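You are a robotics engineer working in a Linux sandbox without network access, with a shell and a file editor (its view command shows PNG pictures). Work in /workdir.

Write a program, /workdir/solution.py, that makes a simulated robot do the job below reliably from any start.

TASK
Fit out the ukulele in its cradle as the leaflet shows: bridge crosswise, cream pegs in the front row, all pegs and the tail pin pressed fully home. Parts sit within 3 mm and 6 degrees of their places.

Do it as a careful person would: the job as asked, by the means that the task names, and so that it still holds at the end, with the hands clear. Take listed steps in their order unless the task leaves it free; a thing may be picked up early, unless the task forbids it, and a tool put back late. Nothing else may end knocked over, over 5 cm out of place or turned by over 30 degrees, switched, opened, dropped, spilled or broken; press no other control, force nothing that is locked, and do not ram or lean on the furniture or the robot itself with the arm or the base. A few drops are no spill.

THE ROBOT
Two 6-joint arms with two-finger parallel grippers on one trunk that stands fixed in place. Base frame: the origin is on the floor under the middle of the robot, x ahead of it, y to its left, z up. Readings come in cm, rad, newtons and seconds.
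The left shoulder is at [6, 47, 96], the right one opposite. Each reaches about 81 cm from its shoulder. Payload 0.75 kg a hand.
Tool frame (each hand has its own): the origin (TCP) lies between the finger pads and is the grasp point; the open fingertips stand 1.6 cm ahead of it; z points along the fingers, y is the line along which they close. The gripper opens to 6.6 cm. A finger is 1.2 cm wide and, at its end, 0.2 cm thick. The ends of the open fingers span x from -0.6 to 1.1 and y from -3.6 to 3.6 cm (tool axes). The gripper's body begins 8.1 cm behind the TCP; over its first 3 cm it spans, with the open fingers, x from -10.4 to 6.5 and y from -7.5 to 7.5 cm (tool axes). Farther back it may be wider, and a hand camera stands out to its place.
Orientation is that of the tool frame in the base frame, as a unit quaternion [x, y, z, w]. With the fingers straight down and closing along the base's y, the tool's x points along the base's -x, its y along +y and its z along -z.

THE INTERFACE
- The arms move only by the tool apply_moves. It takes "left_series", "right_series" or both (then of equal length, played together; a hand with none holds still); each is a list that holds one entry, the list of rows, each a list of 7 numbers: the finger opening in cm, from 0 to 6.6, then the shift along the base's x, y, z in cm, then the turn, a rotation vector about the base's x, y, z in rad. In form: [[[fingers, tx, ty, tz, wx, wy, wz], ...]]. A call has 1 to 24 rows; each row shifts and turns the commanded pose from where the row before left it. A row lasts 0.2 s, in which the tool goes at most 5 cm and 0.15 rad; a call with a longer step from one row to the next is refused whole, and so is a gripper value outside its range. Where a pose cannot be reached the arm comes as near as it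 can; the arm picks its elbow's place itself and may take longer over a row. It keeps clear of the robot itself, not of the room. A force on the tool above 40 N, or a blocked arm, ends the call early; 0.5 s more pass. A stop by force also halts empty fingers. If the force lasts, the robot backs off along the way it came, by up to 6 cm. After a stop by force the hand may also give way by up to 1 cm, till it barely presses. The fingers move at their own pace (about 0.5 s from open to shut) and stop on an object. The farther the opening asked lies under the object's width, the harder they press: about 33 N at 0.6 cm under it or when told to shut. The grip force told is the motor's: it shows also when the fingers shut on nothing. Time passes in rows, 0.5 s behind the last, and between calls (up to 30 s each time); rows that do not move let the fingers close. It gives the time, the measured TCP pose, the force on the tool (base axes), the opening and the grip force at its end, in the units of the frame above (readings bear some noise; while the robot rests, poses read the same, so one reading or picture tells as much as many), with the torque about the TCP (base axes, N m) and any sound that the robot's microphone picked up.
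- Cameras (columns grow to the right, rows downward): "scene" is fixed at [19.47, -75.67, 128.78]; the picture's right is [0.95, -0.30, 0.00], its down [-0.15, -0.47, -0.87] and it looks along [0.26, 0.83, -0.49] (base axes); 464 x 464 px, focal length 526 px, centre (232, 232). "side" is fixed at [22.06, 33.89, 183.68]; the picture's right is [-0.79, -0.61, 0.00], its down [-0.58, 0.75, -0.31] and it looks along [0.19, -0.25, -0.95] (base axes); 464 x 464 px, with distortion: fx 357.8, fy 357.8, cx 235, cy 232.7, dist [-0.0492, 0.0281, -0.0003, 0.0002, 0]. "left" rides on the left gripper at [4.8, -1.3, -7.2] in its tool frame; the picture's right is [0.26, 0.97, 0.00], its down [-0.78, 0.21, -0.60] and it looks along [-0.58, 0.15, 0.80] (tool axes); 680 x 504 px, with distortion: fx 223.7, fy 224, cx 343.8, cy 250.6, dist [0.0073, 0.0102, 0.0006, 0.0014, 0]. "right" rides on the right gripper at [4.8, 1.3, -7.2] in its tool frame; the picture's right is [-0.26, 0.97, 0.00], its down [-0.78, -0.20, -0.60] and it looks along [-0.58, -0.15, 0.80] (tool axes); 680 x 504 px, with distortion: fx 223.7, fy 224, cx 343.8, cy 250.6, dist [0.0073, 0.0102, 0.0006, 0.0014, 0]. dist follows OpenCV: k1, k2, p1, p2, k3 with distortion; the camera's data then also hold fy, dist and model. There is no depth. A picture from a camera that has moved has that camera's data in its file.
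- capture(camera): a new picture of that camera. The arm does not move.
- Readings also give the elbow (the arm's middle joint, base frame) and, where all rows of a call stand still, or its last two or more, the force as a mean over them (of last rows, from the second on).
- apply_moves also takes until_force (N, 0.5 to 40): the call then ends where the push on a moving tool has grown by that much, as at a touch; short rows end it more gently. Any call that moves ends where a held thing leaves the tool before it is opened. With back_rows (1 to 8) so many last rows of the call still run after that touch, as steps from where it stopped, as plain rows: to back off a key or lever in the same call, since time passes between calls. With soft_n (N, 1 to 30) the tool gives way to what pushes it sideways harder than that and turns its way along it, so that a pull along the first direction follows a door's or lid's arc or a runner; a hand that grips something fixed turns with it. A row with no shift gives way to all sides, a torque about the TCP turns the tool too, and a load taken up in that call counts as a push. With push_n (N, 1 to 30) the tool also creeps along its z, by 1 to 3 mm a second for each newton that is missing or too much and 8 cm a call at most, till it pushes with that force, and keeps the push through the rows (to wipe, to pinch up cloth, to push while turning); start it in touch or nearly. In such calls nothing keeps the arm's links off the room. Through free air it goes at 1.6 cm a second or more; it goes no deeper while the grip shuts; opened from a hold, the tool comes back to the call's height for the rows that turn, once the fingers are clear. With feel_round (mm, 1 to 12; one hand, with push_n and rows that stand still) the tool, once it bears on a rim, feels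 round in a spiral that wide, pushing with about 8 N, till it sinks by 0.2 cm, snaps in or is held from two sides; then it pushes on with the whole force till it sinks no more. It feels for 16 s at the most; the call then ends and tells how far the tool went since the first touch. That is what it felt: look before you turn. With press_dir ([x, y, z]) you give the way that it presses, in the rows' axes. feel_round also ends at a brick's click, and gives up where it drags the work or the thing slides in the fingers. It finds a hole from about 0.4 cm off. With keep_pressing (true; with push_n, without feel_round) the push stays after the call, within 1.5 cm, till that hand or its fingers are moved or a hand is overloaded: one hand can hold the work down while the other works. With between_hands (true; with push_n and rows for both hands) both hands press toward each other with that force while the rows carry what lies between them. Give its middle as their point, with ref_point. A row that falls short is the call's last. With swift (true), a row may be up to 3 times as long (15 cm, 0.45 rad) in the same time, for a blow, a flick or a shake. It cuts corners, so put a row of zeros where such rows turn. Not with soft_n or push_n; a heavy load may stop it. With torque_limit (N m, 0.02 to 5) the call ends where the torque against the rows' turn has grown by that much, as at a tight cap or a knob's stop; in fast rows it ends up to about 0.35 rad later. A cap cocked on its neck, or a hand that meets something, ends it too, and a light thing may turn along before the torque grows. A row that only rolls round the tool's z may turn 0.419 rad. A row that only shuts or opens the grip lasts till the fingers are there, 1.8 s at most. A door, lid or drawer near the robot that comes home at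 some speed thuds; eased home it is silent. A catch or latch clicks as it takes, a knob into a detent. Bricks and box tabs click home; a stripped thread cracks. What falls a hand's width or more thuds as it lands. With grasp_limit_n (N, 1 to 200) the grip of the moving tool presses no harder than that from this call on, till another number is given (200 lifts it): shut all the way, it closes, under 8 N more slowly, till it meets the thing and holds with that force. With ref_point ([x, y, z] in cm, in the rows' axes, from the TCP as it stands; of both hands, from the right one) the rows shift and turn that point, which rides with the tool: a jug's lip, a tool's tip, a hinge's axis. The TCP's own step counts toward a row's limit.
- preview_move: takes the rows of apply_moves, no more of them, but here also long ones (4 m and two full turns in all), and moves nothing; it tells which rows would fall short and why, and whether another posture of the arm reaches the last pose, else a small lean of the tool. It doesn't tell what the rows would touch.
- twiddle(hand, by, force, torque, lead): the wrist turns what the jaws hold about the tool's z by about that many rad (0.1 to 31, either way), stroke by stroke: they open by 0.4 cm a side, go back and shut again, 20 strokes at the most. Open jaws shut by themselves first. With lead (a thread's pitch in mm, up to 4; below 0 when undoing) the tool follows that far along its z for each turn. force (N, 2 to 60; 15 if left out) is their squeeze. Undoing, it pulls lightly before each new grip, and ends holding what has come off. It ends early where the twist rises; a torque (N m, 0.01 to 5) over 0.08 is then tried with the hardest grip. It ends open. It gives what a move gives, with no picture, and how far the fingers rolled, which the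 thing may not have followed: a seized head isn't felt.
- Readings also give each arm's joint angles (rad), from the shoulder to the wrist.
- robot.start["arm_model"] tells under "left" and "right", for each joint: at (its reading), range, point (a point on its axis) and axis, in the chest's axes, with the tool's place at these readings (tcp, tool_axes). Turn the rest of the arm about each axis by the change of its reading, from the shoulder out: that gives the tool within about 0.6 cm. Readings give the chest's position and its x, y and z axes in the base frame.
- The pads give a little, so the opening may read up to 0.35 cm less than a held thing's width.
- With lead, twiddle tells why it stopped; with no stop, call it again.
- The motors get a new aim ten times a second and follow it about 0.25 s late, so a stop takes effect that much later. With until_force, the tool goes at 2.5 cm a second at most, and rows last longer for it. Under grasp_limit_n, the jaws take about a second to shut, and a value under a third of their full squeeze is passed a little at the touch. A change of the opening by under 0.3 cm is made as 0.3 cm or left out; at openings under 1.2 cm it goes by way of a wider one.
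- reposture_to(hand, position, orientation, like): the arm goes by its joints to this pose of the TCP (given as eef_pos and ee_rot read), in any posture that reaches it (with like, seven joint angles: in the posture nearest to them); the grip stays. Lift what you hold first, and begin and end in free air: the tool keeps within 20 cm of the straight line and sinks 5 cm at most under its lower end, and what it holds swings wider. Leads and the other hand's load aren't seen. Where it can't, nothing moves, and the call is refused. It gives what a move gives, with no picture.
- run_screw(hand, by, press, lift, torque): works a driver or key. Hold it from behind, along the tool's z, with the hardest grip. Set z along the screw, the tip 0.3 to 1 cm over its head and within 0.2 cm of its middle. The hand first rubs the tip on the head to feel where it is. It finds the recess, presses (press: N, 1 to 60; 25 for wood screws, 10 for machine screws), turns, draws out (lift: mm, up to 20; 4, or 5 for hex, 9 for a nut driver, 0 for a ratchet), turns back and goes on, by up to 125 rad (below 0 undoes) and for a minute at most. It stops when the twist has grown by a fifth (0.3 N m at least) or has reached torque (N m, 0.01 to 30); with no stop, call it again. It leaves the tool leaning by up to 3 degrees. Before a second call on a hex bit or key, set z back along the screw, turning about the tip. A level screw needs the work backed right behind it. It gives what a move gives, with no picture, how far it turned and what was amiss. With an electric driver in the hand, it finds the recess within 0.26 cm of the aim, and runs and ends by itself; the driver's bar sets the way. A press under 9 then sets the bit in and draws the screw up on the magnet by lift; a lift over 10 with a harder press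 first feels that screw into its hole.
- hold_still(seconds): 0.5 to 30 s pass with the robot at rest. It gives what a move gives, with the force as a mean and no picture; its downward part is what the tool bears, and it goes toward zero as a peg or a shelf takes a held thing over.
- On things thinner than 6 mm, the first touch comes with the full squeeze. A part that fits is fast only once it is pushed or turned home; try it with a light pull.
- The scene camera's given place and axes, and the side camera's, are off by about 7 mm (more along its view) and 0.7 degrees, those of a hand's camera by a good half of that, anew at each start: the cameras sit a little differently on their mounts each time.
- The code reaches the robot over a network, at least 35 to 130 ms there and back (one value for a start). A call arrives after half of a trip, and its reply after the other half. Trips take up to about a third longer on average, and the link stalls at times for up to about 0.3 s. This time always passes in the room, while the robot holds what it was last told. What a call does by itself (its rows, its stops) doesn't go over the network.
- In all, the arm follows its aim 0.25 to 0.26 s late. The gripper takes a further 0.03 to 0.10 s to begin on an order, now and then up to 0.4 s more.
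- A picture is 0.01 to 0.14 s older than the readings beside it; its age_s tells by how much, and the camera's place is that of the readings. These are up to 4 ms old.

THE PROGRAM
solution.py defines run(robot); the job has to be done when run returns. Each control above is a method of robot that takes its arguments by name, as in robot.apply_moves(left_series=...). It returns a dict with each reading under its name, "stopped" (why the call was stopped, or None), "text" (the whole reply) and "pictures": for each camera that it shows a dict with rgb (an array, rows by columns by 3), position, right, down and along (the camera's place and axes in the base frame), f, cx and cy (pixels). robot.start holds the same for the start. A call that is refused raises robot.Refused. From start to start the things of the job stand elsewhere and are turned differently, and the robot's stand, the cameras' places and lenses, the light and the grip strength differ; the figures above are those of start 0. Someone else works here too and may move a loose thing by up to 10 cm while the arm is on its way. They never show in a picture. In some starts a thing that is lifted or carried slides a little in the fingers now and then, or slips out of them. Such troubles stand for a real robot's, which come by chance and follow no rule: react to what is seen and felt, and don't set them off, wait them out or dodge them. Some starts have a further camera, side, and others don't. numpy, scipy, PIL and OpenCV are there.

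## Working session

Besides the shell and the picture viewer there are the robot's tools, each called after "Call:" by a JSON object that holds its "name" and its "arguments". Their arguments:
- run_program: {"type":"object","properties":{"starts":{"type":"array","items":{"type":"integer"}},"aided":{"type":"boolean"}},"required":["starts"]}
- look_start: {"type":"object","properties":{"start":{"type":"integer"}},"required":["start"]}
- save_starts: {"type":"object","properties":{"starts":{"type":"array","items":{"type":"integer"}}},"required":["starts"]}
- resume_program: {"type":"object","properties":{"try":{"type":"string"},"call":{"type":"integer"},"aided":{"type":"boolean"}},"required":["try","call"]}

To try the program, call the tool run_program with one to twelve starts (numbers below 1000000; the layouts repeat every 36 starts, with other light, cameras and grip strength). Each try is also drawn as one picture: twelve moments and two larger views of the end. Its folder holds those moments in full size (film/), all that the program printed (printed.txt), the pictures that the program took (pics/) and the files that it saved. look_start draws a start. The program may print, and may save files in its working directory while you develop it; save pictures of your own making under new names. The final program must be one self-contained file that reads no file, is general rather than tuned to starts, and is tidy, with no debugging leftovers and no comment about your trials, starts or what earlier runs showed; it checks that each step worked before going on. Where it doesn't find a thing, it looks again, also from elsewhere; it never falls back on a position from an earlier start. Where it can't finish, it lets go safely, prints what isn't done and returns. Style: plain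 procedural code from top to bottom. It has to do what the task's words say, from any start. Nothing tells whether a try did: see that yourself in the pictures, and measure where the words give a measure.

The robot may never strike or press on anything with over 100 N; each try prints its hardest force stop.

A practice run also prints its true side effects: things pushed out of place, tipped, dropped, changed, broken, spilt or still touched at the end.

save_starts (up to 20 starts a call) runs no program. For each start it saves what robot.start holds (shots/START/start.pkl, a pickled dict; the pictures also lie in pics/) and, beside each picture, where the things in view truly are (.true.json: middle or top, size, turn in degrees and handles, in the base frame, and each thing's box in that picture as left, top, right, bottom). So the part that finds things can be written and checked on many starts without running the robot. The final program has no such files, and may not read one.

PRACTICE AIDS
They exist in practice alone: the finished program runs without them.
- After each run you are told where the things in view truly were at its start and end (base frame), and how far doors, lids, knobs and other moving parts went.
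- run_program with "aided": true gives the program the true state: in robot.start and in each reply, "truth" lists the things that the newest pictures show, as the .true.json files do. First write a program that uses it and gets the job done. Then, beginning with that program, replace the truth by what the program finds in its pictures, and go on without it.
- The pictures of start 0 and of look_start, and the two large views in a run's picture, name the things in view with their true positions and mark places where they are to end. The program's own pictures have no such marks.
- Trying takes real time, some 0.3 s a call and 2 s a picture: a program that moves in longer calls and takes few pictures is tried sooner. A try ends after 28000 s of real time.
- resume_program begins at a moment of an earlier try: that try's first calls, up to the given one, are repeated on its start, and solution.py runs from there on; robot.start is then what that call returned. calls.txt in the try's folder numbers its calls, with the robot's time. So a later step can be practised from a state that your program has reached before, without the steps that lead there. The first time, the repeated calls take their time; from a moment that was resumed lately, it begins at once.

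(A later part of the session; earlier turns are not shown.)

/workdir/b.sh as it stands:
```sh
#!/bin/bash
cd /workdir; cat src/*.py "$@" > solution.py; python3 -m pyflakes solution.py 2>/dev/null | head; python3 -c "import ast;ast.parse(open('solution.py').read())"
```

Call:
{"name": "run_program", "arguments": {"starts": [360,432,311,320,321,304,312,313,315,301]}}

```text
start 360: the program ran to its end; ended at 227 s after 120 calls; force stops 0; side effects: none; picture: runs/055_start360/film.png
truly, at the start (base frame, cm): round soundboard middle [57.1, 50.2, 74.9], turned 24.0 degrees; cream bone saddle middle [44.0, 43.5, 75.4], turned -90.0 degrees; black string nut middle [44.7, 30.6, 74.9], turned -119.0 degrees; dark fretboard middle [46.8, 6.0, 75.2], turned -92.0 degrees; shell medallion middle [38.5, 27.2, 74.7], turned 134.0 degrees; shell medallion middle [40.4, 20.6, 74.7], turned 155.0 degrees; cream tuning peg middle [42.0, -15.5, 76.3], turned -90.0 degrees; cream tuning peg middle [42.0, -20.5, 76.3], turned -90.0 degrees; cream tuning peg middle [42.0, -25.5, 76.3], turned -90.0 degrees; cream tuning peg middle [42.0, -30.5, 76.3], turned -90.0 degrees; black tuning peg middle [47.5, -15.5, 76.3], turned -90.0 degrees; black tuning peg middle [47.5, -20.5, 76.3], turned -90.0 degrees; black tuning peg middle [47.5, -25.5, 76.3], turned -90.0 degrees; black tuning peg middle [47.5, -30.5, 76.3], turned -90.0 degrees; brass tail pin middle [44.7, -35.5, 76.0], turned -90.0 degrees; ukulele body middle [61.0, 4.3, 76.9], turned -90.0 degrees
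truly, at the end (base frame, cm): round soundboard middle [61.2, 22.4, 78.1], turned 89.0 degrees; cream bone saddle middle [44.0, 43.5, 75.4], turned -90.0 degrees; black string nut middle [44.7, 30.6, 74.9], turned -119.0 degrees; dark fretboard middle [61.1, 1.3, 78.2], turned -90.0 degrees; shell medallion middle [38.5, 27.2, 74.7], turned 134.0 degrees; shell medallion middle [40.4, 20.6, 74.7], turned 155.0 degrees; cream tuning peg middle [42.0, -15.5, 76.3], turned -90.0 degrees; cream tuning peg middle [42.0, -20.5, 76.3], turned -90.0 degrees; cream tuning peg middle [42.0, -25.5, 76.3], turned -90.0 degrees; cream tuning peg middle [42.0, -30.5, 76.3], turned -90.0 degrees; black tuning peg middle [47.5, -15.5, 76.3], turned -90.0 degrees; black tuning peg middle [47.5, -20.5, 76.3], turned -90.0 degrees; black tuning peg middle [47.5, -25.5, 76.3], turned -90.0 degrees; black tuning peg middle [47.5, -30.5, 76.3], turned -90.0 degrees; brass tail pin middle [44.7, -35.5, 76.0], turned -90.0 degrees
Not done: nut, saddle, tail pin, medallion 1, medallion 2, black peg 1, black peg 2, black peg 3, black peg 4, cream peg 1, cream peg 2, cream peg 3, cream peg 4
30 looks 120 calls 226 s; wall 310

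start 432: the program ran to its end; ended at 210 s after 115 calls; force stops 0; side effects: none; picture: runs/055_start432/film.png
truly, at the start (base frame, cm): round soundboard middle [57.0, 50.2, 74.9], turned 24.0 degrees; cream bone saddle middle [44.0, 43.5, 75.4], turned -90.0 degrees; black string nut middle [44.6, 30.6, 74.9], turned -119.0 degrees; dark fretboard middle [46.8, 6.1, 75.2], turned -92.0 degrees; shell medallion middle [38.5, 27.2, 74.7], turned 134.0 degrees; shell medallion middle [40.4, 20.6, 74.7], turned 155.0 degrees; cream tuning peg middle [42.0, -15.5, 76.3], turned -90.0 degrees; cream tuning peg middle [42.0, -20.5, 76.3], turned -90.0 degrees; cream tuning peg middle [42.0, -25.5, 76.3], turned -90.0 degrees; cream tuning peg middle [42.0, -30.5, 76.3], turned -90.0 degrees; black tuning peg middle [47.5, -15.5, 76.3], turned -90.0 degrees; black tuning peg middle [47.5, -20.5, 76.3], turned -90.0 degrees; black tuning peg middle [47.5, -25.5, 76.3], turned -90.0 degrees; black tuning peg middle [47.5, -30.5, 76.3], turned -90.0 degrees; brass tail pin middle [44.8, -35.5, 76.0], turned -90.0 degrees; ukulele body middle [61.0, 4.3, 76.9], turned -90.0 degrees
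truly, at the end (base frame, cm): round soundboard middle [60.9, 22.5, 78.1], turned 89.0 degrees; cream bone saddle middle [44.0, 43.5, 75.4], turned -90.0 degrees; black string nut middle [44.6, 30.6, 74.9], turned -119.0 degrees; dark fretboard middle [61.0, 1.4, 78.2], turned -90.0 degrees; shell medallion middle [38.5, 27.2, 74.7], turned 134.0 degrees; shell medallion middle [40.4, 20.6, 74.7], turned 155.0 degrees; cream tuning peg middle [42.0, -15.5, 76.3], turned -90.0 degrees; cream tuning peg middle [42.0, -20.5, 76.3], turned -90.0 degrees; cream tuning peg middle [42.0, -25.5, 76.3], turned -90.0 degrees; cream tuning peg middle [42.0, -30.5, 76.3], turned -90.0 degrees; black tuning peg middle [47.5, -15.5, 76.3], turned -90.0 degrees; black tuning peg middle [47.5, -20.5, 76.3], turned -90.0 degrees; black tuning peg middle [47.5, -25.5, 76.3], turned -90.0 degrees; black tuning peg middle [47.5, -30.5, 76.3], turned -90.0 degrees; brass tail pin middle [44.8, -35.5, 76.0], turned -90.0 degrees
Not done: nut, saddle, tail pin, medallion 1, medallion 2, black peg 1, black peg 2, black peg 3, black peg 4, cream peg 1, cream peg 2, cream peg 3, cream peg 4
30 looks 115 calls 210 s; wall 286

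start 311: the program ran to its end; ended at 195 s after 104 calls; force stops 0; side effects: none; picture: runs/055_start311/film.png
truly, at the start (base frame, cm): round soundboard middle [66.5, 45.1, 74.9], turned -33.0 degrees; cream bone saddle middle [44.0, 43.5, 75.4], turned -90.0 degrees; black string nut middle [47.4, 50.6, 74.9], turned -1.0 degrees; dark fretboard middle [43.2, 6.3, 75.2], turned -82.0 degrees; shell medallion middle [45.3, 30.2, 74.7], turned -36.0 degrees; shell medallion middle [44.6, -9.8, 74.7], turned -68.0 degrees; cream tuning peg middle [42.0, -15.5, 76.3], turned -90.0 degrees; cream tuning peg middle [42.0, -20.5, 76.3], turned -90.0 degrees; cream tuning peg middle [42.0, -25.5, 76.3], turned -90.0 degrees; cream tuning peg middle [42.0, -30.5, 76.3], turned -90.0 degrees; black tuning peg middle [47.5, -15.5, 76.3], turned -90.0 degrees; black tuning peg middle [47.5, -20.5, 76.3], turned -90.0 degrees; black tuning peg middle [47.5, -25.5, 76.3], turned -90.0 degrees; black tuning peg middle [47.5, -30.5, 76.3], turned -90.0 degrees; brass tail pin middle [44.7, -35.5, 76.0], turned -90.0 degrees; ukulele body middle [61.0, 4.3, 76.9], turned -90.0 degrees
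truly, at the end (base frame, cm): round soundboard middle [61.0, 22.4, 78.1], turned -90.0 degrees; cream bone saddle middle [44.0, 43.5, 75.4], turned -90.0 degrees; black string nut middle [47.4, 50.6, 74.9], turned -1.0 degrees; dark fretboard middle [61.0, 1.4, 78.2], turned -90.0 degrees; shell medallion middle [45.3, 30.2, 74.7], turned -36.0 degrees; shell medallion middle [44.6, -9.8, 74.7], turned -68.0 degrees; cream tuning peg middle [42.0, -15.5, 76.3], turned -90.0 degrees; cream tuning peg middle [42.0, -20.5, 76.3], turned -90.0 degrees; cream tuning peg middle [42.0, -25.5, 76.3], turned -90.0 degrees; cream tuning peg middle [42.0, -30.5, 76.3], turned -90.0 degrees; black tuning peg middle [47.5, -15.5, 76.3], turned -90.0 degrees; black tuning peg middle [47.5, -20.5, 76.3], turned -90.0 degrees; black tuning peg middle [47.5, -25.5, 76.3], turned -90.0 degrees; black tuning peg middle [47.5, -30.5, 76.3], turned -90.0 degrees; brass tail pin middle [44.7, -35.5, 76.0], turned -90.0 degrees
Not done: nut, saddle, tail pin, medallion 1, medallion 2, black peg 1, black peg 2, black peg 3, black peg 4, cream peg 1, cream peg 2, cream peg 3, cream peg 4
26 looks 104 calls 195 s; wall 241

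start 320: the program ran to its end; ended at 260 s after 118 calls; force stops 0; side effects: none; picture: runs/055_start320/film.png
truly, at the start (base frame, cm): round soundboard middle [71.2, 44.0, 74.9], turned -123.0 degrees; cream bone saddle middle [44.0, 43.5, 75.4], turned -90.0 degrees; black string nut middle [47.0, 24.9, 74.9], turned -6.0 degrees; dark fretboard middle [44.8, 6.1, 75.2], turned -87.0 degrees; shell medallion middle [39.3, 24.3, 74.7], turned -101.0 degrees; shell medallion middle [37.8, 8.0, 74.7], turned 1.0 degrees; cream tuning peg middle [42.0, -15.5, 76.3], turned -90.0 degrees; cream tuning peg middle [42.0, -20.5, 76.3], turned -90.0 degrees; cream tuning peg middle [42.0, -25.5, 76.3], turned -90.0 degrees; cream tuning peg middle [42.0, -30.5, 76.3], turned -90.0 degrees; black tuning peg middle [47.5, -15.5, 76.3], turned -90.0 degrees; black tuning peg middle [47.5, -20.5, 76.3], turned -90.0 degrees; black tuning peg middle [47.5, -25.5, 76.3], turned -90.0 degrees; black tuning peg middle [47.5, -30.5, 76.3], turned -90.0 degrees; brass tail pin middle [44.7, -35.5, 76.0], turned -90.0 degrees; ukulele body middle [61.0, 4.3, 76.9], turned -90.0 degrees
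truly, at the end (base frame, cm): round soundboard middle [61.2, 22.4, 78.1], turned -90.0 degrees; cream bone saddle middle [44.0, 43.5, 75.4], turned -90.0 degrees; black string nut middle [47.0, 24.9, 74.9], turned -6.0 degrees; dark fretboard middle [61.0, 1.4, 78.2], turned -90.0 degrees; shell medallion middle [39.3, 24.3, 74.7], turned -101.0 degrees; shell medallion middle [37.8, 8.0, 74.7], turned 1.0 degrees; cream tuning peg middle [42.0, -15.5, 76.3], turned -90.0 degrees; cream tuning peg middle [42.0, -20.5, 76.3], turned -90.0 degrees; cream tuning peg middle [42.0, -25.5, 76.3], turned -90.0 degrees; cream tuning peg middle [42.0, -30.5, 76.3], turned -90.0 degrees; black tuning peg middle [47.5, -15.5, 76.3], turned -90.0 degrees; black tuning peg middle [47.5, -20.5, 76.3], turned -90.0 degrees; black tuning peg middle [47.5, -25.5, 76.3], turned -90.0 degrees; black tuning peg middle [47.5, -30.5, 76.3], turned -90.0 degrees; brass tail pin middle [44.7, -35.5, 76.0], turned -90.0 degrees
Not done: nut, saddle, tail pin, medallion 1, medallion 2, black peg 1, black peg 2, black peg 3, black peg 4, cream peg 1, cream peg 2, cream peg 3, cream peg 4
29 looks 118 calls 260 s; wall 316

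start 321: the program ran to its end; ended at 317 s after 171 calls; force stops 0; side effects: none; picture: runs/055_start321/film.png
truly, at the start (base frame, cm): round soundboard middle [65.4, 46.4, 74.9], turned 117.0 degrees; cream bone saddle middle [44.0, 43.5, 75.4], turned -90.0 degrees; black string nut middle [41.9, 33.5, 74.9], turned 25.0 degrees; dark fretboard middle [42.5, -0.3, 75.2], turned -78.0 degrees; shell medallion middle [45.2, 26.8, 74.7], turned -136.0 degrees; shell medallion middle [52.4, 37.5, 74.7], turned 124.0 degrees; cream tuning peg middle [42.0, -15.5, 76.3], turned -90.0 degrees; cream tuning peg middle [42.0, -20.5, 76.3], turned -90.0 degrees; cream tuning peg middle [42.0, -25.5, 76.3], turned -90.0 degrees; cream tuning peg middle [42.0, -30.5, 76.3], turned -90.0 degrees; black tuning peg middle [47.5, -15.5, 76.3], turned -90.0 degrees; black tuning peg middle [47.5, -20.5, 76.3], turned -90.0 degrees; black tuning peg middle [47.5, -25.5, 76.3], turned -90.0 degrees; black tuning peg middle [47.5, -30.5, 76.3], turned -90.0 degrees; brass tail pin middle [44.8, -35.5, 76.0], turned -90.0 degrees; ukulele body middle [61.0, 4.3, 76.9], turned -90.0 degrees
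truly, at the end (base frame, cm): round soundboard middle [61.2, 22.6, 78.1], turned 90.0 degrees; cream bone saddle middle [44.0, 43.5, 75.4], turned -90.0 degrees; black string nut middle [41.9, 33.5, 74.9], turned 25.0 degrees; dark fretboard middle [61.0, 1.5, 78.2], turned -90.0 degrees; shell medallion middle [45.2, 26.8, 74.7], turned -136.0 degrees; shell medallion middle [52.4, 37.5, 74.7], turned 124.0 degrees; cream tuning peg middle [42.0, -15.5, 76.3], turned -90.0 degrees; cream tuning peg middle [42.0, -20.5, 76.3], turned -90.0 degrees; cream tuning peg middle [42.0, -25.5, 76.3], turned -90.0 degrees; cream tuning peg middle [42.0, -30.5, 76.3], turned -90.0 degrees; black tuning peg middle [47.5, -15.5, 76.3], turned -90.0 degrees; black tuning peg middle [47.5, -20.5, 76.3], turned -90.0 degrees; black tuning peg middle [47.5, -25.5, 76.3], turned -90.0 degrees; black tuning peg middle [47.5, -30.5, 76.3], turned -90.0 degrees; brass tail pin middle [44.8, -35.5, 76.0], turned -90.0 degrees
Not done: nut, saddle, tail pin, medallion 1, medallion 2, black peg 1, black peg 2, black peg 3, black peg 4, cream peg 1, cream peg 2, cream peg 3, cream peg 4
39 looks 171 calls 317 s; wall 375

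start 304: the program ran to its end; ended at 216 s after 108 calls; force stops 0; side effects: none; picture: runs/055_start304/film.png
truly, at the start (base frame, cm): round soundboard middle [63.8, 42.1, 74.9], turned -91.0 degrees; cream bone saddle middle [44.0, 43.5, 75.4], turned -90.0 degrees; black string nut middle [38.6, 20.5, 74.9], turned 175.0 degrees; dark fretboard middle [42.9, 6.1, 75.2], turned -94.0 degrees; shell medallion middle [49.3, 15.1, 74.7], turned 93.0 degrees; shell medallion middle [43.5, 24.3, 74.7], turned -150.0 degrees; cream tuning peg middle [42.0, -15.5, 76.3], turned -90.0 degrees; cream tuning peg middle [42.0, -20.5, 76.3], turned -90.0 degrees; cream tuning peg middle [42.0, -25.5, 76.3], turned -90.0 degrees; cream tuning peg middle [42.0, -30.5, 76.3], turned -90.0 degrees; black tuning peg middle [47.5, -15.5, 76.3], turned -90.0 degrees; black tuning peg middle [47.5, -20.5, 76.3], turned -90.0 degrees; black tuning peg middle [47.5, -25.5, 76.3], turned -90.0 degrees; black tuning peg middle [47.5, -30.5, 76.3], turned -90.0 degrees; brass tail pin middle [44.7, -35.5, 76.0], turned -90.0 degrees; ukulele body middle [61.0, 4.3, 76.9], turned -90.0 degrees
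truly, at the end (base frame, cm): round soundboard middle [61.2, 22.4, 78.1], turned -91.0 degrees; cream bone saddle middle [44.0, 43.5, 75.4], turned -90.0 degrees; black string nut middle [38.6, 20.5, 74.9], turned 175.0 degrees; dark fretboard middle [61.0, 1.4, 78.2], turned -90.0 degrees; shell medallion middle [49.3, 15.1, 74.7], turned 93.0 degrees; shell medallion middle [43.5, 24.3, 74.7], turned -150.0 degrees; cream tuning peg middle [42.0, -15.5, 76.3], turned -90.0 degrees; cream tuning peg middle [42.0, -20.5, 76.3], turned -90.0 degrees; cream tuning peg middle [42.0, -25.5, 76.3], turned -90.0 degrees; cream tuning peg middle [42.0, -30.5, 76.3], turned -90.0 degrees; black tuning peg middle [47.5, -15.5, 76.3], turned -90.0 degrees; black tuning peg middle [47.5, -20.5, 76.3], turned -90.0 degrees; black tuning peg middle [47.5, -25.5, 76.3], turned -90.0 degrees; black tuning peg middle [47.5, -30.5, 76.3], turned -90.0 degrees; brass tail pin middle [44.7, -35.5, 76.0], turned -90.0 degrees
Not done: nut, saddle, tail pin, medallion 1, medallion 2, black peg 1, black peg 2, black peg 3, black peg 4, cream peg 1, cream peg 2, cream peg 3, cream peg 4
26 looks 108 calls 216 s; wall 272

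start 312: the program ran to its end; ended at 199 s after 105 calls; force stops 0; side effects: none; picture: runs/055_start312/film.png
truly, at the start (base frame, cm): round soundboard middle [53.6, 36.5, 74.9], turned -39.0 degrees; cream bone saddle middle [39.0, 28.5, 75.4], turned -90.0 degrees; black string nut middle [43.8, -3.6, 74.9], turned 124.0 degrees; dark fretboard middle [38.5, -8.5, 75.2], turned -90.0 degrees; shell medallion middle [35.8, 8.8, 74.7], turned 45.0 degrees; shell medallion middle [32.3, -1.5, 74.7], turned -21.0 degrees; cream tuning peg middle [37.0, -30.5, 76.3], turned -90.0 degrees; cream tuning peg middle [37.0, -35.5, 76.3], turned -90.0 degrees; cream tuning peg middle [37.0, -40.5, 76.3], turned -90.0 degrees; cream tuning peg middle [37.0, -45.5, 76.3], turned -90.0 degrees; black tuning peg middle [42.5, -30.5, 76.3], turned -90.0 degrees; black tuning peg middle [42.5, -35.5, 76.3], turned -90.0 degrees; black tuning peg middle [42.5, -40.5, 76.3], turned -90.0 degrees; black tuning peg middle [42.5, -45.5, 76.3], turned -90.0 degrees; brass tail pin middle [39.8, -50.5, 76.0], turned -90.0 degrees; ukulele body middle [56.0, -10.7, 76.9], turned -90.0 degrees
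truly, at the end (base frame, cm): round soundboard middle [55.9, 7.6, 78.1], turned -90.0 degrees; cream bone saddle middle [39.0, 28.5, 75.4], turned -90.0 degrees; black string nut middle [41.8, -0.9, 74.9], turned 172.0 degrees; dark fretboard middle [56.0, -13.6, 78.2], turned -90.0 degrees; shell medallion middle [35.8, 8.8, 74.7], turned 45.0 degrees; shell medallion middle [32.3, -1.5, 74.7], turned -21.0 degrees; cream tuning peg middle [37.0, -30.5, 76.3], turned -90.0 degrees; cream tuning peg middle [37.0, -35.5, 76.3], turned -90.0 degrees; cream tuning peg middle [37.0, -40.5, 76.3], turned -90.0 degrees; cream tuning peg middle [37.0, -45.5, 76.3], turned -90.0 degrees; black tuning peg middle [42.5, -30.5, 76.3], turned -90.0 degrees; black tuning peg middle [42.5, -35.5, 76.3], turned -90.0 degrees; black tuning peg middle [42.5, -40.5, 76.3], turned -90.0 degrees; black tuning peg middle [42.5, -45.5, 76.3], turned -90.0 degrees; brass tail pin middle [39.8, -50.5, 76.0], turned -90.0 degrees
Not done: nut, saddle, tail pin, medallion 1, medallion 2, black peg 1, black peg 2, black peg 3, black peg 4, cream peg 1, cream peg 2, cream peg 3, cream peg 4
28 looks 105 calls 199 s; wall 255

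start 313: the program ran to its end; ended at 210 s after 108 calls; force stops 0; side effects: none; picture: runs/055_start313/film.png
truly, at the start (base frame, cm): round soundboard middle [62.1, 37.6, 74.9], turned 39.0 degrees; cream bone saddle middle [39.0, 28.5, 75.4], turned -90.0 degrees; black string nut middle [42.8, 10.8, 74.9], turned -63.0 degrees; dark fretboard middle [34.9, -0.6, 75.1], turned -94.0 degrees; shell medallion middle [33.5, -16.3, 74.7], turned -145.0 degrees; shell medallion middle [49.5, 39.2, 74.7], turned 59.0 degrees; cream tuning peg middle [37.0, -30.5, 76.3], turned -90.0 degrees; cream tuning peg middle [37.0, -35.5, 76.3], turned -90.0 degrees; cream tuning peg middle [37.0, -40.5, 76.3], turned -90.0 degrees; cream tuning peg middle [37.0, -45.5, 76.3], turned -90.0 degrees; black tuning peg middle [42.5, -30.5, 76.3], turned -90.0 degrees; black tuning peg middle [42.5, -35.5, 76.3], turned -90.0 degrees; black tuning peg middle [42.5, -40.5, 76.3], turned -90.0 degrees; black tuning peg middle [42.5, -45.5, 76.3], turned -90.0 degrees; brass tail pin middle [39.7, -50.5, 76.0], turned -90.0 degrees; ukulele body middle [56.0, -10.7, 76.9], turned -90.0 degrees
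truly, at the end (base frame, cm): round soundboard middle [56.0, 7.5, 78.1], turned 90.0 degrees; cream bone saddle middle [39.0, 28.5, 75.4], turned -90.0 degrees; black string nut middle [42.8, 10.8, 74.9], turned -63.0 degrees; dark fretboard middle [56.0, -13.6, 78.2], turned -90.0 degrees; shell medallion middle [33.5, -16.3, 74.7], turned -145.0 degrees; shell medallion middle [49.5, 39.2, 74.7], turned 59.0 degrees; cream tuning peg middle [37.0, -30.5, 76.3], turned -90.0 degrees; cream tuning peg middle [37.0, -35.5, 76.3], turned -90.0 degrees; cream tuning peg middle [37.0, -40.5, 76.3], turned -90.0 degrees; cream tuning peg middle [37.0, -45.5, 76.3], turned -90.0 degrees; black tuning peg middle [42.5, -30.5, 76.3], turned -90.0 degrees; black tuning peg middle [42.5, -35.5, 76.3], turned -90.0 degrees; black tuning peg middle [42.5, -40.5, 76.3], turned -90.0 degrees; black tuning peg middle [42.5, -45.5, 76.3], turned -90.0 degrees; brass tail pin middle [39.7, -50.5, 76.0], turned -90.0 degrees
Not done: nut, saddle, tail pin, medallion 1, medallion 2, black peg 1, black peg 2, black peg 3, black peg 4, cream peg 1, cream peg 2, cream peg 3, cream peg 4
26 looks 108 calls 210 s; wall 268

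start 315: the program ran to its end; ended at 200 s after 104 calls; force stops 0; side effects: none; picture: runs/055_start315/film.png
truly, at the start (base frame, cm): round soundboard middle [62.6, 39.1, 74.9], turned -132.0 degrees; cream bone saddle middle [44.0, 38.5, 75.4], turned -90.0 degrees; black string nut middle [37.2, 29.7, 74.9], turned -23.0 degrees; dark fretboard middle [43.2, 2.0, 75.2], turned -111.0 degrees; shell medallion middle [47.9, 22.8, 74.7], turned -126.0 degrees; shell medallion middle [50.9, 46.7, 74.7], turned 142.0 degrees; cream tuning peg middle [42.0, -20.5, 76.3], turned -90.0 degrees; cream tuning peg middle [42.0, -25.5, 76.3], turned -90.0 degrees; cream tuning peg middle [42.0, -30.5, 76.3], turned -90.0 degrees; cream tuning peg middle [42.0, -35.5, 76.3], turned -90.0 degrees; black tuning peg middle [47.5, -20.5, 76.3], turned -90.0 degrees; black tuning peg middle [47.5, -25.5, 76.3], turned -90.0 degrees; black tuning peg middle [47.5, -30.5, 76.3], turned -90.0 degrees; black tuning peg middle [47.5, -35.5, 76.3], turned -90.0 degrees; brass tail pin middle [44.7, -40.5, 76.0], turned -90.0 degrees; ukulele body middle [61.0, -0.7, 76.9], turned -90.0 degrees
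truly, at the end (base frame, cm): round soundboard middle [61.1, 17.4, 78.1], turned -90.0 degrees; cream bone saddle middle [44.0, 38.5, 75.4], turned -90.0 degrees; black string nut middle [37.2, 29.7, 74.9], turned -23.0 degrees; dark fretboard middle [61.0, -3.6, 78.2], turned -90.0 degrees; shell medallion middle [47.9, 22.8, 74.7], turned -126.0 degrees; shell medallion middle [50.9, 46.7, 74.7], turned 142.0 degrees; cream tuning peg middle [42.0, -20.5, 76.3], turned -90.0 degrees; cream tuning peg middle [42.0, -25.5, 76.3], turned -90.0 degrees; cream tuning peg middle [42.0, -30.5, 76.3], turned -90.0 degrees; cream tuning peg middle [42.0, -35.5, 76.3], turned -90.0 degrees; black tuning peg middle [47.5, -20.5, 76.3], turned -90.0 degrees; black tuning peg middle [47.5, -25.5, 76.3], turned -90.0 degrees; black tuning peg middle [47.5, -30.5, 76.3], turned -90.0 degrees; black tuning peg middle [47.5, -35.5, 76.3], turned -90.0 degrees; brass tail pin middle [44.7, -40.5, 76.0], turned -90.0 degrees
Not done: nut, saddle, tail pin, medallion 1, medallion 2, black peg 1, black peg 2, black peg 3, black peg 4, cream peg 1, cream peg 2, cream peg 3, cream peg 4
26 looks 104 calls 200 s; wall 257

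start 301: the program ran to its end; ended at 297 s after 158 calls; force stops 0; side effects: none; picture: runs/055_start301/film.png
truly, at the start (base frame, cm): round soundboard middle [66.3, 46.7, 74.9], turned -100.0 degrees; cream bone saddle middle [44.0, 43.5, 75.4], turned -90.0 degrees; black string nut middle [51.2, 43.3, 74.9], turned 60.0 degrees; dark fretboard middle [47.3, 1.9, 75.0], turned -100.0 degrees; shell medallion middle [52.2, 53.8, 74.7], turned -113.0 degrees; shell medallion middle [40.5, 21.7, 74.7], turned 61.0 degrees; cream tuning peg middle [42.0, -15.5, 76.3], turned -90.0 degrees; cream tuning peg middle [42.0, -20.5, 76.3], turned -90.0 degrees; cream tuning peg middle [42.0, -25.5, 76.3], turned -90.0 degrees; cream tuning peg middle [42.0, -30.5, 76.3], turned -90.0 degrees; black tuning peg middle [47.5, -15.5, 76.3], turned -90.0 degrees; black tuning peg middle [47.5, -20.5, 76.3], turned -90.0 degrees; black tuning peg middle [47.5, -25.5, 76.3], turned -90.0 degrees; black tuning peg middle [47.5, -30.5, 76.3], turned -90.0 degrees; brass tail pin middle [44.8, -35.5, 76.0], turned -90.0 degrees; ukulele body middle [61.0, 4.3, 76.9], turned -90.0 degrees
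truly, at the end (base frame, cm): round soundboard middle [61.1, 22.5, 78.1], turned -90.0 degrees; cream bone saddle middle [44.0, 43.5, 75.4], turned -90.0 degrees; black string nut middle [51.2, 43.3, 74.9], turned 60.0 degrees; dark fretboard middle [61.0, 1.4, 78.2], turned -90.0 degrees; shell medallion middle [52.2, 53.8, 74.7], turned -113.0 degrees; shell medallion middle [40.5, 21.7, 74.7], turned 61.0 degrees; cream tuning peg middle [42.0, -15.5, 76.3], turned -90.0 degrees; cream tuning peg middle [42.0, -20.5, 76.3], turned -90.0 degrees; cream tuning peg middle [42.0, -25.5, 76.3], turned -90.0 degrees; cream tuning peg middle [42.0, -30.5, 76.3], turned -90.0 degrees; black tuning peg middle [47.5, -15.5, 76.3], turned -90.0 degrees; black tuning peg middle [47.5, -20.5, 76.3], turned -90.0 degrees; black tuning peg middle [47.5, -25.5, 76.3], turned -90.0 degrees; black tuning peg middle [47.5, -30.5, 76.3], turned -90.0 degrees; brass tail pin middle [44.8, -35.5, 76.0], turned -90.0 degrees
Not done: nut, saddle, tail pin, medallion 1, medallion 2, black peg 1, black peg 2, black peg 3, black peg 4, cream peg 1, cream peg 2, cream peg 3, cream peg 4
37 looks 158 calls 297 s; wall 338
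```

```bash
cd /workdir && for d in runs/055_start*; do echo == $d; grep -E "DROP|pick fretboard|set_down|find |line_up|===== fretboard" $d/log.txt | sed -n '/fretboard/,$p' | cut -c1-130; done; diff -r src_ctx18a src; ./b.sh && python3 lint.py && tail -5 solution.py
```

```text
== runs/055_start301
16 pick fretboard True left cost 7.3 w 4.2 tilt 29.45 False
16 DROP fretboard [55.1, 1.1, 81.26]
17 find fretboard True [54.5, 0.72, 73.44] 2.95
20 find fretboard True [54.21, 1.01, 74.08] 1.55
25 pick fretboard True left cost 14.83 w 4.2 tilt 30.0 True
28 set_down True [50.0, -0.03, 74.46] [49.97, 0.33, 74.15] 0.16 uku 0.81/228 fre 0.95/850 fre 0.95/850
31 pick fretboard True left cost 9.09 w 4.2 tilt 29.53 False
34 line_up 2 +0.20 -0.09 h +0.75 +0.80 r +5.8 -7.5 +0.0
36 fit_part ===== fretboard True 103 calls; now 156 t 288.5 cpu 41.15 wall 333.27
== runs/055_start304
16 pick fretboard True left cost 8.1 w 4.2 tilt 39.21 False
16 DROP fretboard [43.18, 7.93, 79.09]
17 find fretboard True [43.17, 7.79, 74.78] 0.33
20 pick fretboard True left cost 8.37 w 4.2 tilt 34.34 False
23 line_up 4 +0.21 -0.06 h +0.59 +0.61 r +6.0 -7.1 -0.4
25 fit_part ===== fretboard True 44 calls; now 106 t 206.4 cpu 41.76 wall 265.7
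== runs/055_start311
16 pick fretboard True left cost 7.06 w 4.2 tilt 29.47 False
16 DROP fretboard [48.94, 3.47, 78.68]
17 find fretboard True [49.0, 3.72, 74.01] 0.32
20 pick fretboard True left cost 8.49 w 4.2 tilt 29.45 False
23 line_up 2 +0.09 -0.05 h +0.66 +0.72 r +6.6 -7.4 -0.2
25 fit_part ===== fretboard True 50 calls; now 102 t 187.1 cpu 35.95 wall 235.96
== runs/055_start312
18 pick fretboard True right cost 0.09 w 4.2 tilt 15.02 False
18 DROP fretboard [41.99, -7.99, 78.55]
19 find fretboard True [43.21, -7.85, 74.46] 2.38
22 pick fretboard True right cost 0.39 w 4.2 tilt 20.02 False
25 line_up 2 +0.27 -0.10 h +0.78 +0.83 r -0.1 -0.5 -0.0
27 fit_part ===== fretboard True 48 calls; now 103 t 189.9 cpu 39.47 wall 248.59
== runs/055_start313
16 pick fretboard True right cost 2.99 w 4.2 tilt 9.99 False
16 DROP fretboard [47.48, -11.99, 80.92]
17 find fretboard True [47.6, -11.77, 74.06] 0.92
20 pick fretboard True right cost 0.13 w 4.2 tilt 19.99 False
23 line_up 2 +0.21 -0.08 h +0.65 +0.67 r +0.1 +0.0 -0.0
25 fit_part ===== fretboard True 51 calls; now 106 t 200.9 cpu 44.8 wall 262.53
== runs/055_start315
16 pick fretboard True right cost 6.51 w 4.2 tilt 24.59 False
16 DROP fretboard [47.72, -0.11, 79.5]
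17 find fretboard True [47.74, 0.11, 74.63] 2.97
20 pick fretboard True right cost 6.14 w 4.2 tilt 24.6 False
23 line_up 2 +0.35 -0.02 h +0.66 +0.70 r -6.5 -7.9 -0.0
25 fit_part ===== fretboard True 49 calls; now 102 t 191.2 cpu 40.85 wall 251.99
== runs/055_start320
16 pick fretboard True left cost 8.19 w 4.2 tilt 34.4 False
16 DROP fretboard [56.56, 1.35, 81.4]
20 find fretboard True [52.37, 1.1, 74.09] 0.82
23 pick fretboard True left cost 8.98 w 4.2 tilt 34.43 False
26 line_up 2 +0.32 +0.23 h +0.51 +0.54 r +6.3 -7.5 +0.2
28 fit_part ===== fretboard True 65 calls; now 116 t 250.4 cpu 61.19 wall 310.61
== runs/055_start321
16 pick fretboard True left cost 7.91 w 4.2 tilt 29.41 False
16 DROP fretboard [55.6, 1.58, 81.02]
17 find fretboard True [53.98, 1.56, 73.53] 1.89
20 find fretboard True [53.8, 1.92, 74.08] 1.68
25 pick fretboard True left cost 11.28 w 4.2 tilt 25.0 True
28 set_down True [50.0, -0.03, 74.52] [38.11, -0.15, 74.38] 0.93 uku 0.56/40 fre 0.95/969 fre 0.95/969
31 pick fretboard True left cost 7.92 w 4.2 tilt 34.35 False
34 line_up 2 +0.23 +0.08 h +0.81 +0.82 r +6.5 -7.8 +0.3
36 line_up 3 -0.12 -0.01 h +0.65 +0.67 r +6.2 -7.5 -0.2
38 fit_part ===== fretboard True 115 calls; now 169 t 308.3 cpu 50.58 wall 369.12
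== runs/055_start360
18 pick fretboard True left cost 11.11 w 4.2 tilt 20.0 True
21 set_down True [52.0, -2.03, 74.37] [37.77, -0.02, 74.2] 0.19 uku 0.62/37 fre 0.96/827 fre 0.96/827
24 pick fretboard True left cost 7.89 w 4.2 tilt 34.61 False
27 line_up 2 +0.17 +0.04 h +0.62 +0.63 r +6.3 -7.6 -0.2
29 fit_part ===== fretboard True 59 calls; now 118 t 217.2 cpu 49.57 wall 304.74
== runs/055_start432
18 pick fretboard True left cost 9.94 w 4.2 tilt 15.0 True
21 set_down True [52.0, -0.03, 74.39] [37.79, 0.16, 74.07] 0.6 uku 0.64/34 fre 0.94/806 fre 0.94/806
24 pick fretboard True left cost 7.88 w 4.2 tilt 34.43 False
27 line_up 2 +0.12 +0.13 h +0.62 +0.66 r +6.6 -7.7 +0.1
29 fit_part ===== fretboard True 62 calls; now 113 t 201.1 cpu 44.96 wall 280.87
diff -r src_ctx18a/35_things.py src/35_things.py
102a103
> #   long             whether it is to be set down lengthwise only
113c114
< LOOSE_FIT = dict(depth=0.6, bearing=0.1, entry=0.06, home=0.27, slotted=False, rights=0, past=0, pushes=(), presses=(6, 10),
---
> LOOSE_FIT = dict(depth=0.6, bearing=0.1, entry=0.06, home=0.27, slotted=False, long=False, rights=0, past=0, pushes=(), presses=(6, 10),
130c131
<                       askew=spread([0.3, 0.4, 0.5], [3, 14, 3]),
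---
>                       askew=spread([0.3, 0.4, 0.5], [3, 14, 3]), long=True,
diff -r src_ctx18a/75_hands.py src/75_hands.py
360a361,377
> def bareness(views, points):
>     return np.max([lookup(paint_map(view, PAINT["table"]), project(view, points), cv2.BORDER_CONSTANT) for view in views], 0)
> 
> 
> def room_at(world, views, part, spots):
>     """What share of the room that the part needs is free at each of the spots.
>     A long part needs a strip, which may take in the place where it lies low now, but has to keep off all other things."""
>     if not part["long"]:
>         radii = np.arange(0.3, np.linalg.norm(part["foot"], axis=1).max() + 2.7, 0.5)
>         return bareness(views, spots[:, None] + np.vstack([at_height(circle(radius, n=16), 0) for radius in radii])).mean(1)
>     wide, long, low = corners_of(part["form"]).max(0) + [0.4, 0.8, 0.7]
>     strips = spots[:, None] + [(x, y, 0) for y in np.linspace(-long, long, 45) for x in np.linspace(-wide, wide, 11)]
>     own, others = (under(widened(height_map(world, *but), 0.4), strips) - strips[..., 2] for but in ((), (part,)))
>     rows = np.maximum(bareness(views, strips), (0.3 < own) & (own < low)).reshape(len(spots), 45, 11).mean(2)
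>     return rows.mean(1) - (rows.min(1) < 0.8) - (others.max(1) > 0.3)
> 
> 
362c379
<     """Places in the middle of the table with room for the part, by a fresh picture. Those near the table's edge come last."""
---
>     """Places in the middle of the table with room for the part, by fresh pictures. Those near the table's edge come last."""
364,371c381,387
<     travel(world, arm, pointing(arm, *STATIONS[arm["name"]][1]), part if part["on"] is arm else None)
<     view, level = look(world, arm), place_of(world["things"]["table"])[2, 3]
<     spots = np.array([(x, y, level) for x in range(30, 56, 2) for y in range(-24, 25, 2)])
<     room = np.linalg.norm(part["foot"], axis=1).max() + 2.2
<     rings = np.vstack([at_height(circle(radius, n=16), 0) for radius in np.arange(0.3, room + 0.5, 0.5)])
<     ahead = np.array([(x, y, 0) for x in (-6, -8, -10) for y in range(-8, 9, 2)])
<     green = paint_map(view, PAINT["table"])
<     bare, margin = (lookup(green, project(view, spots[:, None] + probes), cv2.BORDER_CONSTANT).mean(1) for probes in (rings, ahead))
---
>     views = []
>     for station in STATIONS[arm["name"]][0 if part["long"] else 1:2]:
>         travel(world, arm, pointing(arm, *station), part if part["on"] is arm else None)
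>         views.append(look(world, arm))
>     spots = np.array([(x, y, place_of(world["things"]["table"])[2, 3]) for x in range(30, 56, 2) for y in range(-24, 25, 2)])
>     ahead = [(x, y, 0) for x in (-6, -8, -10) for y in range(-8, 9, 2)]
>     bare, margin = room_at(world, views, part, spots), bareness(views, spots[:, None] + ahead).mean(1)
381c397
<             for spot in spots for tip, period in part["lies"][:ways] for yaw in range(0, period, 15)]
---
>             for spot in spots for tip, period in part["lies"][:ways] for yaw in ([0] if part["long"] else range(0, period, 15))]
unused [] twice []
long [] 1986 lines
            break
    for arm in world["arms"]:
        park(world, arm)
    undone = [part["name"] for part in world["parts"] if not part.get("done")]
    print("Not done: " + ", ".join(undone) if undone else "The ukulele is fitted out.")
```

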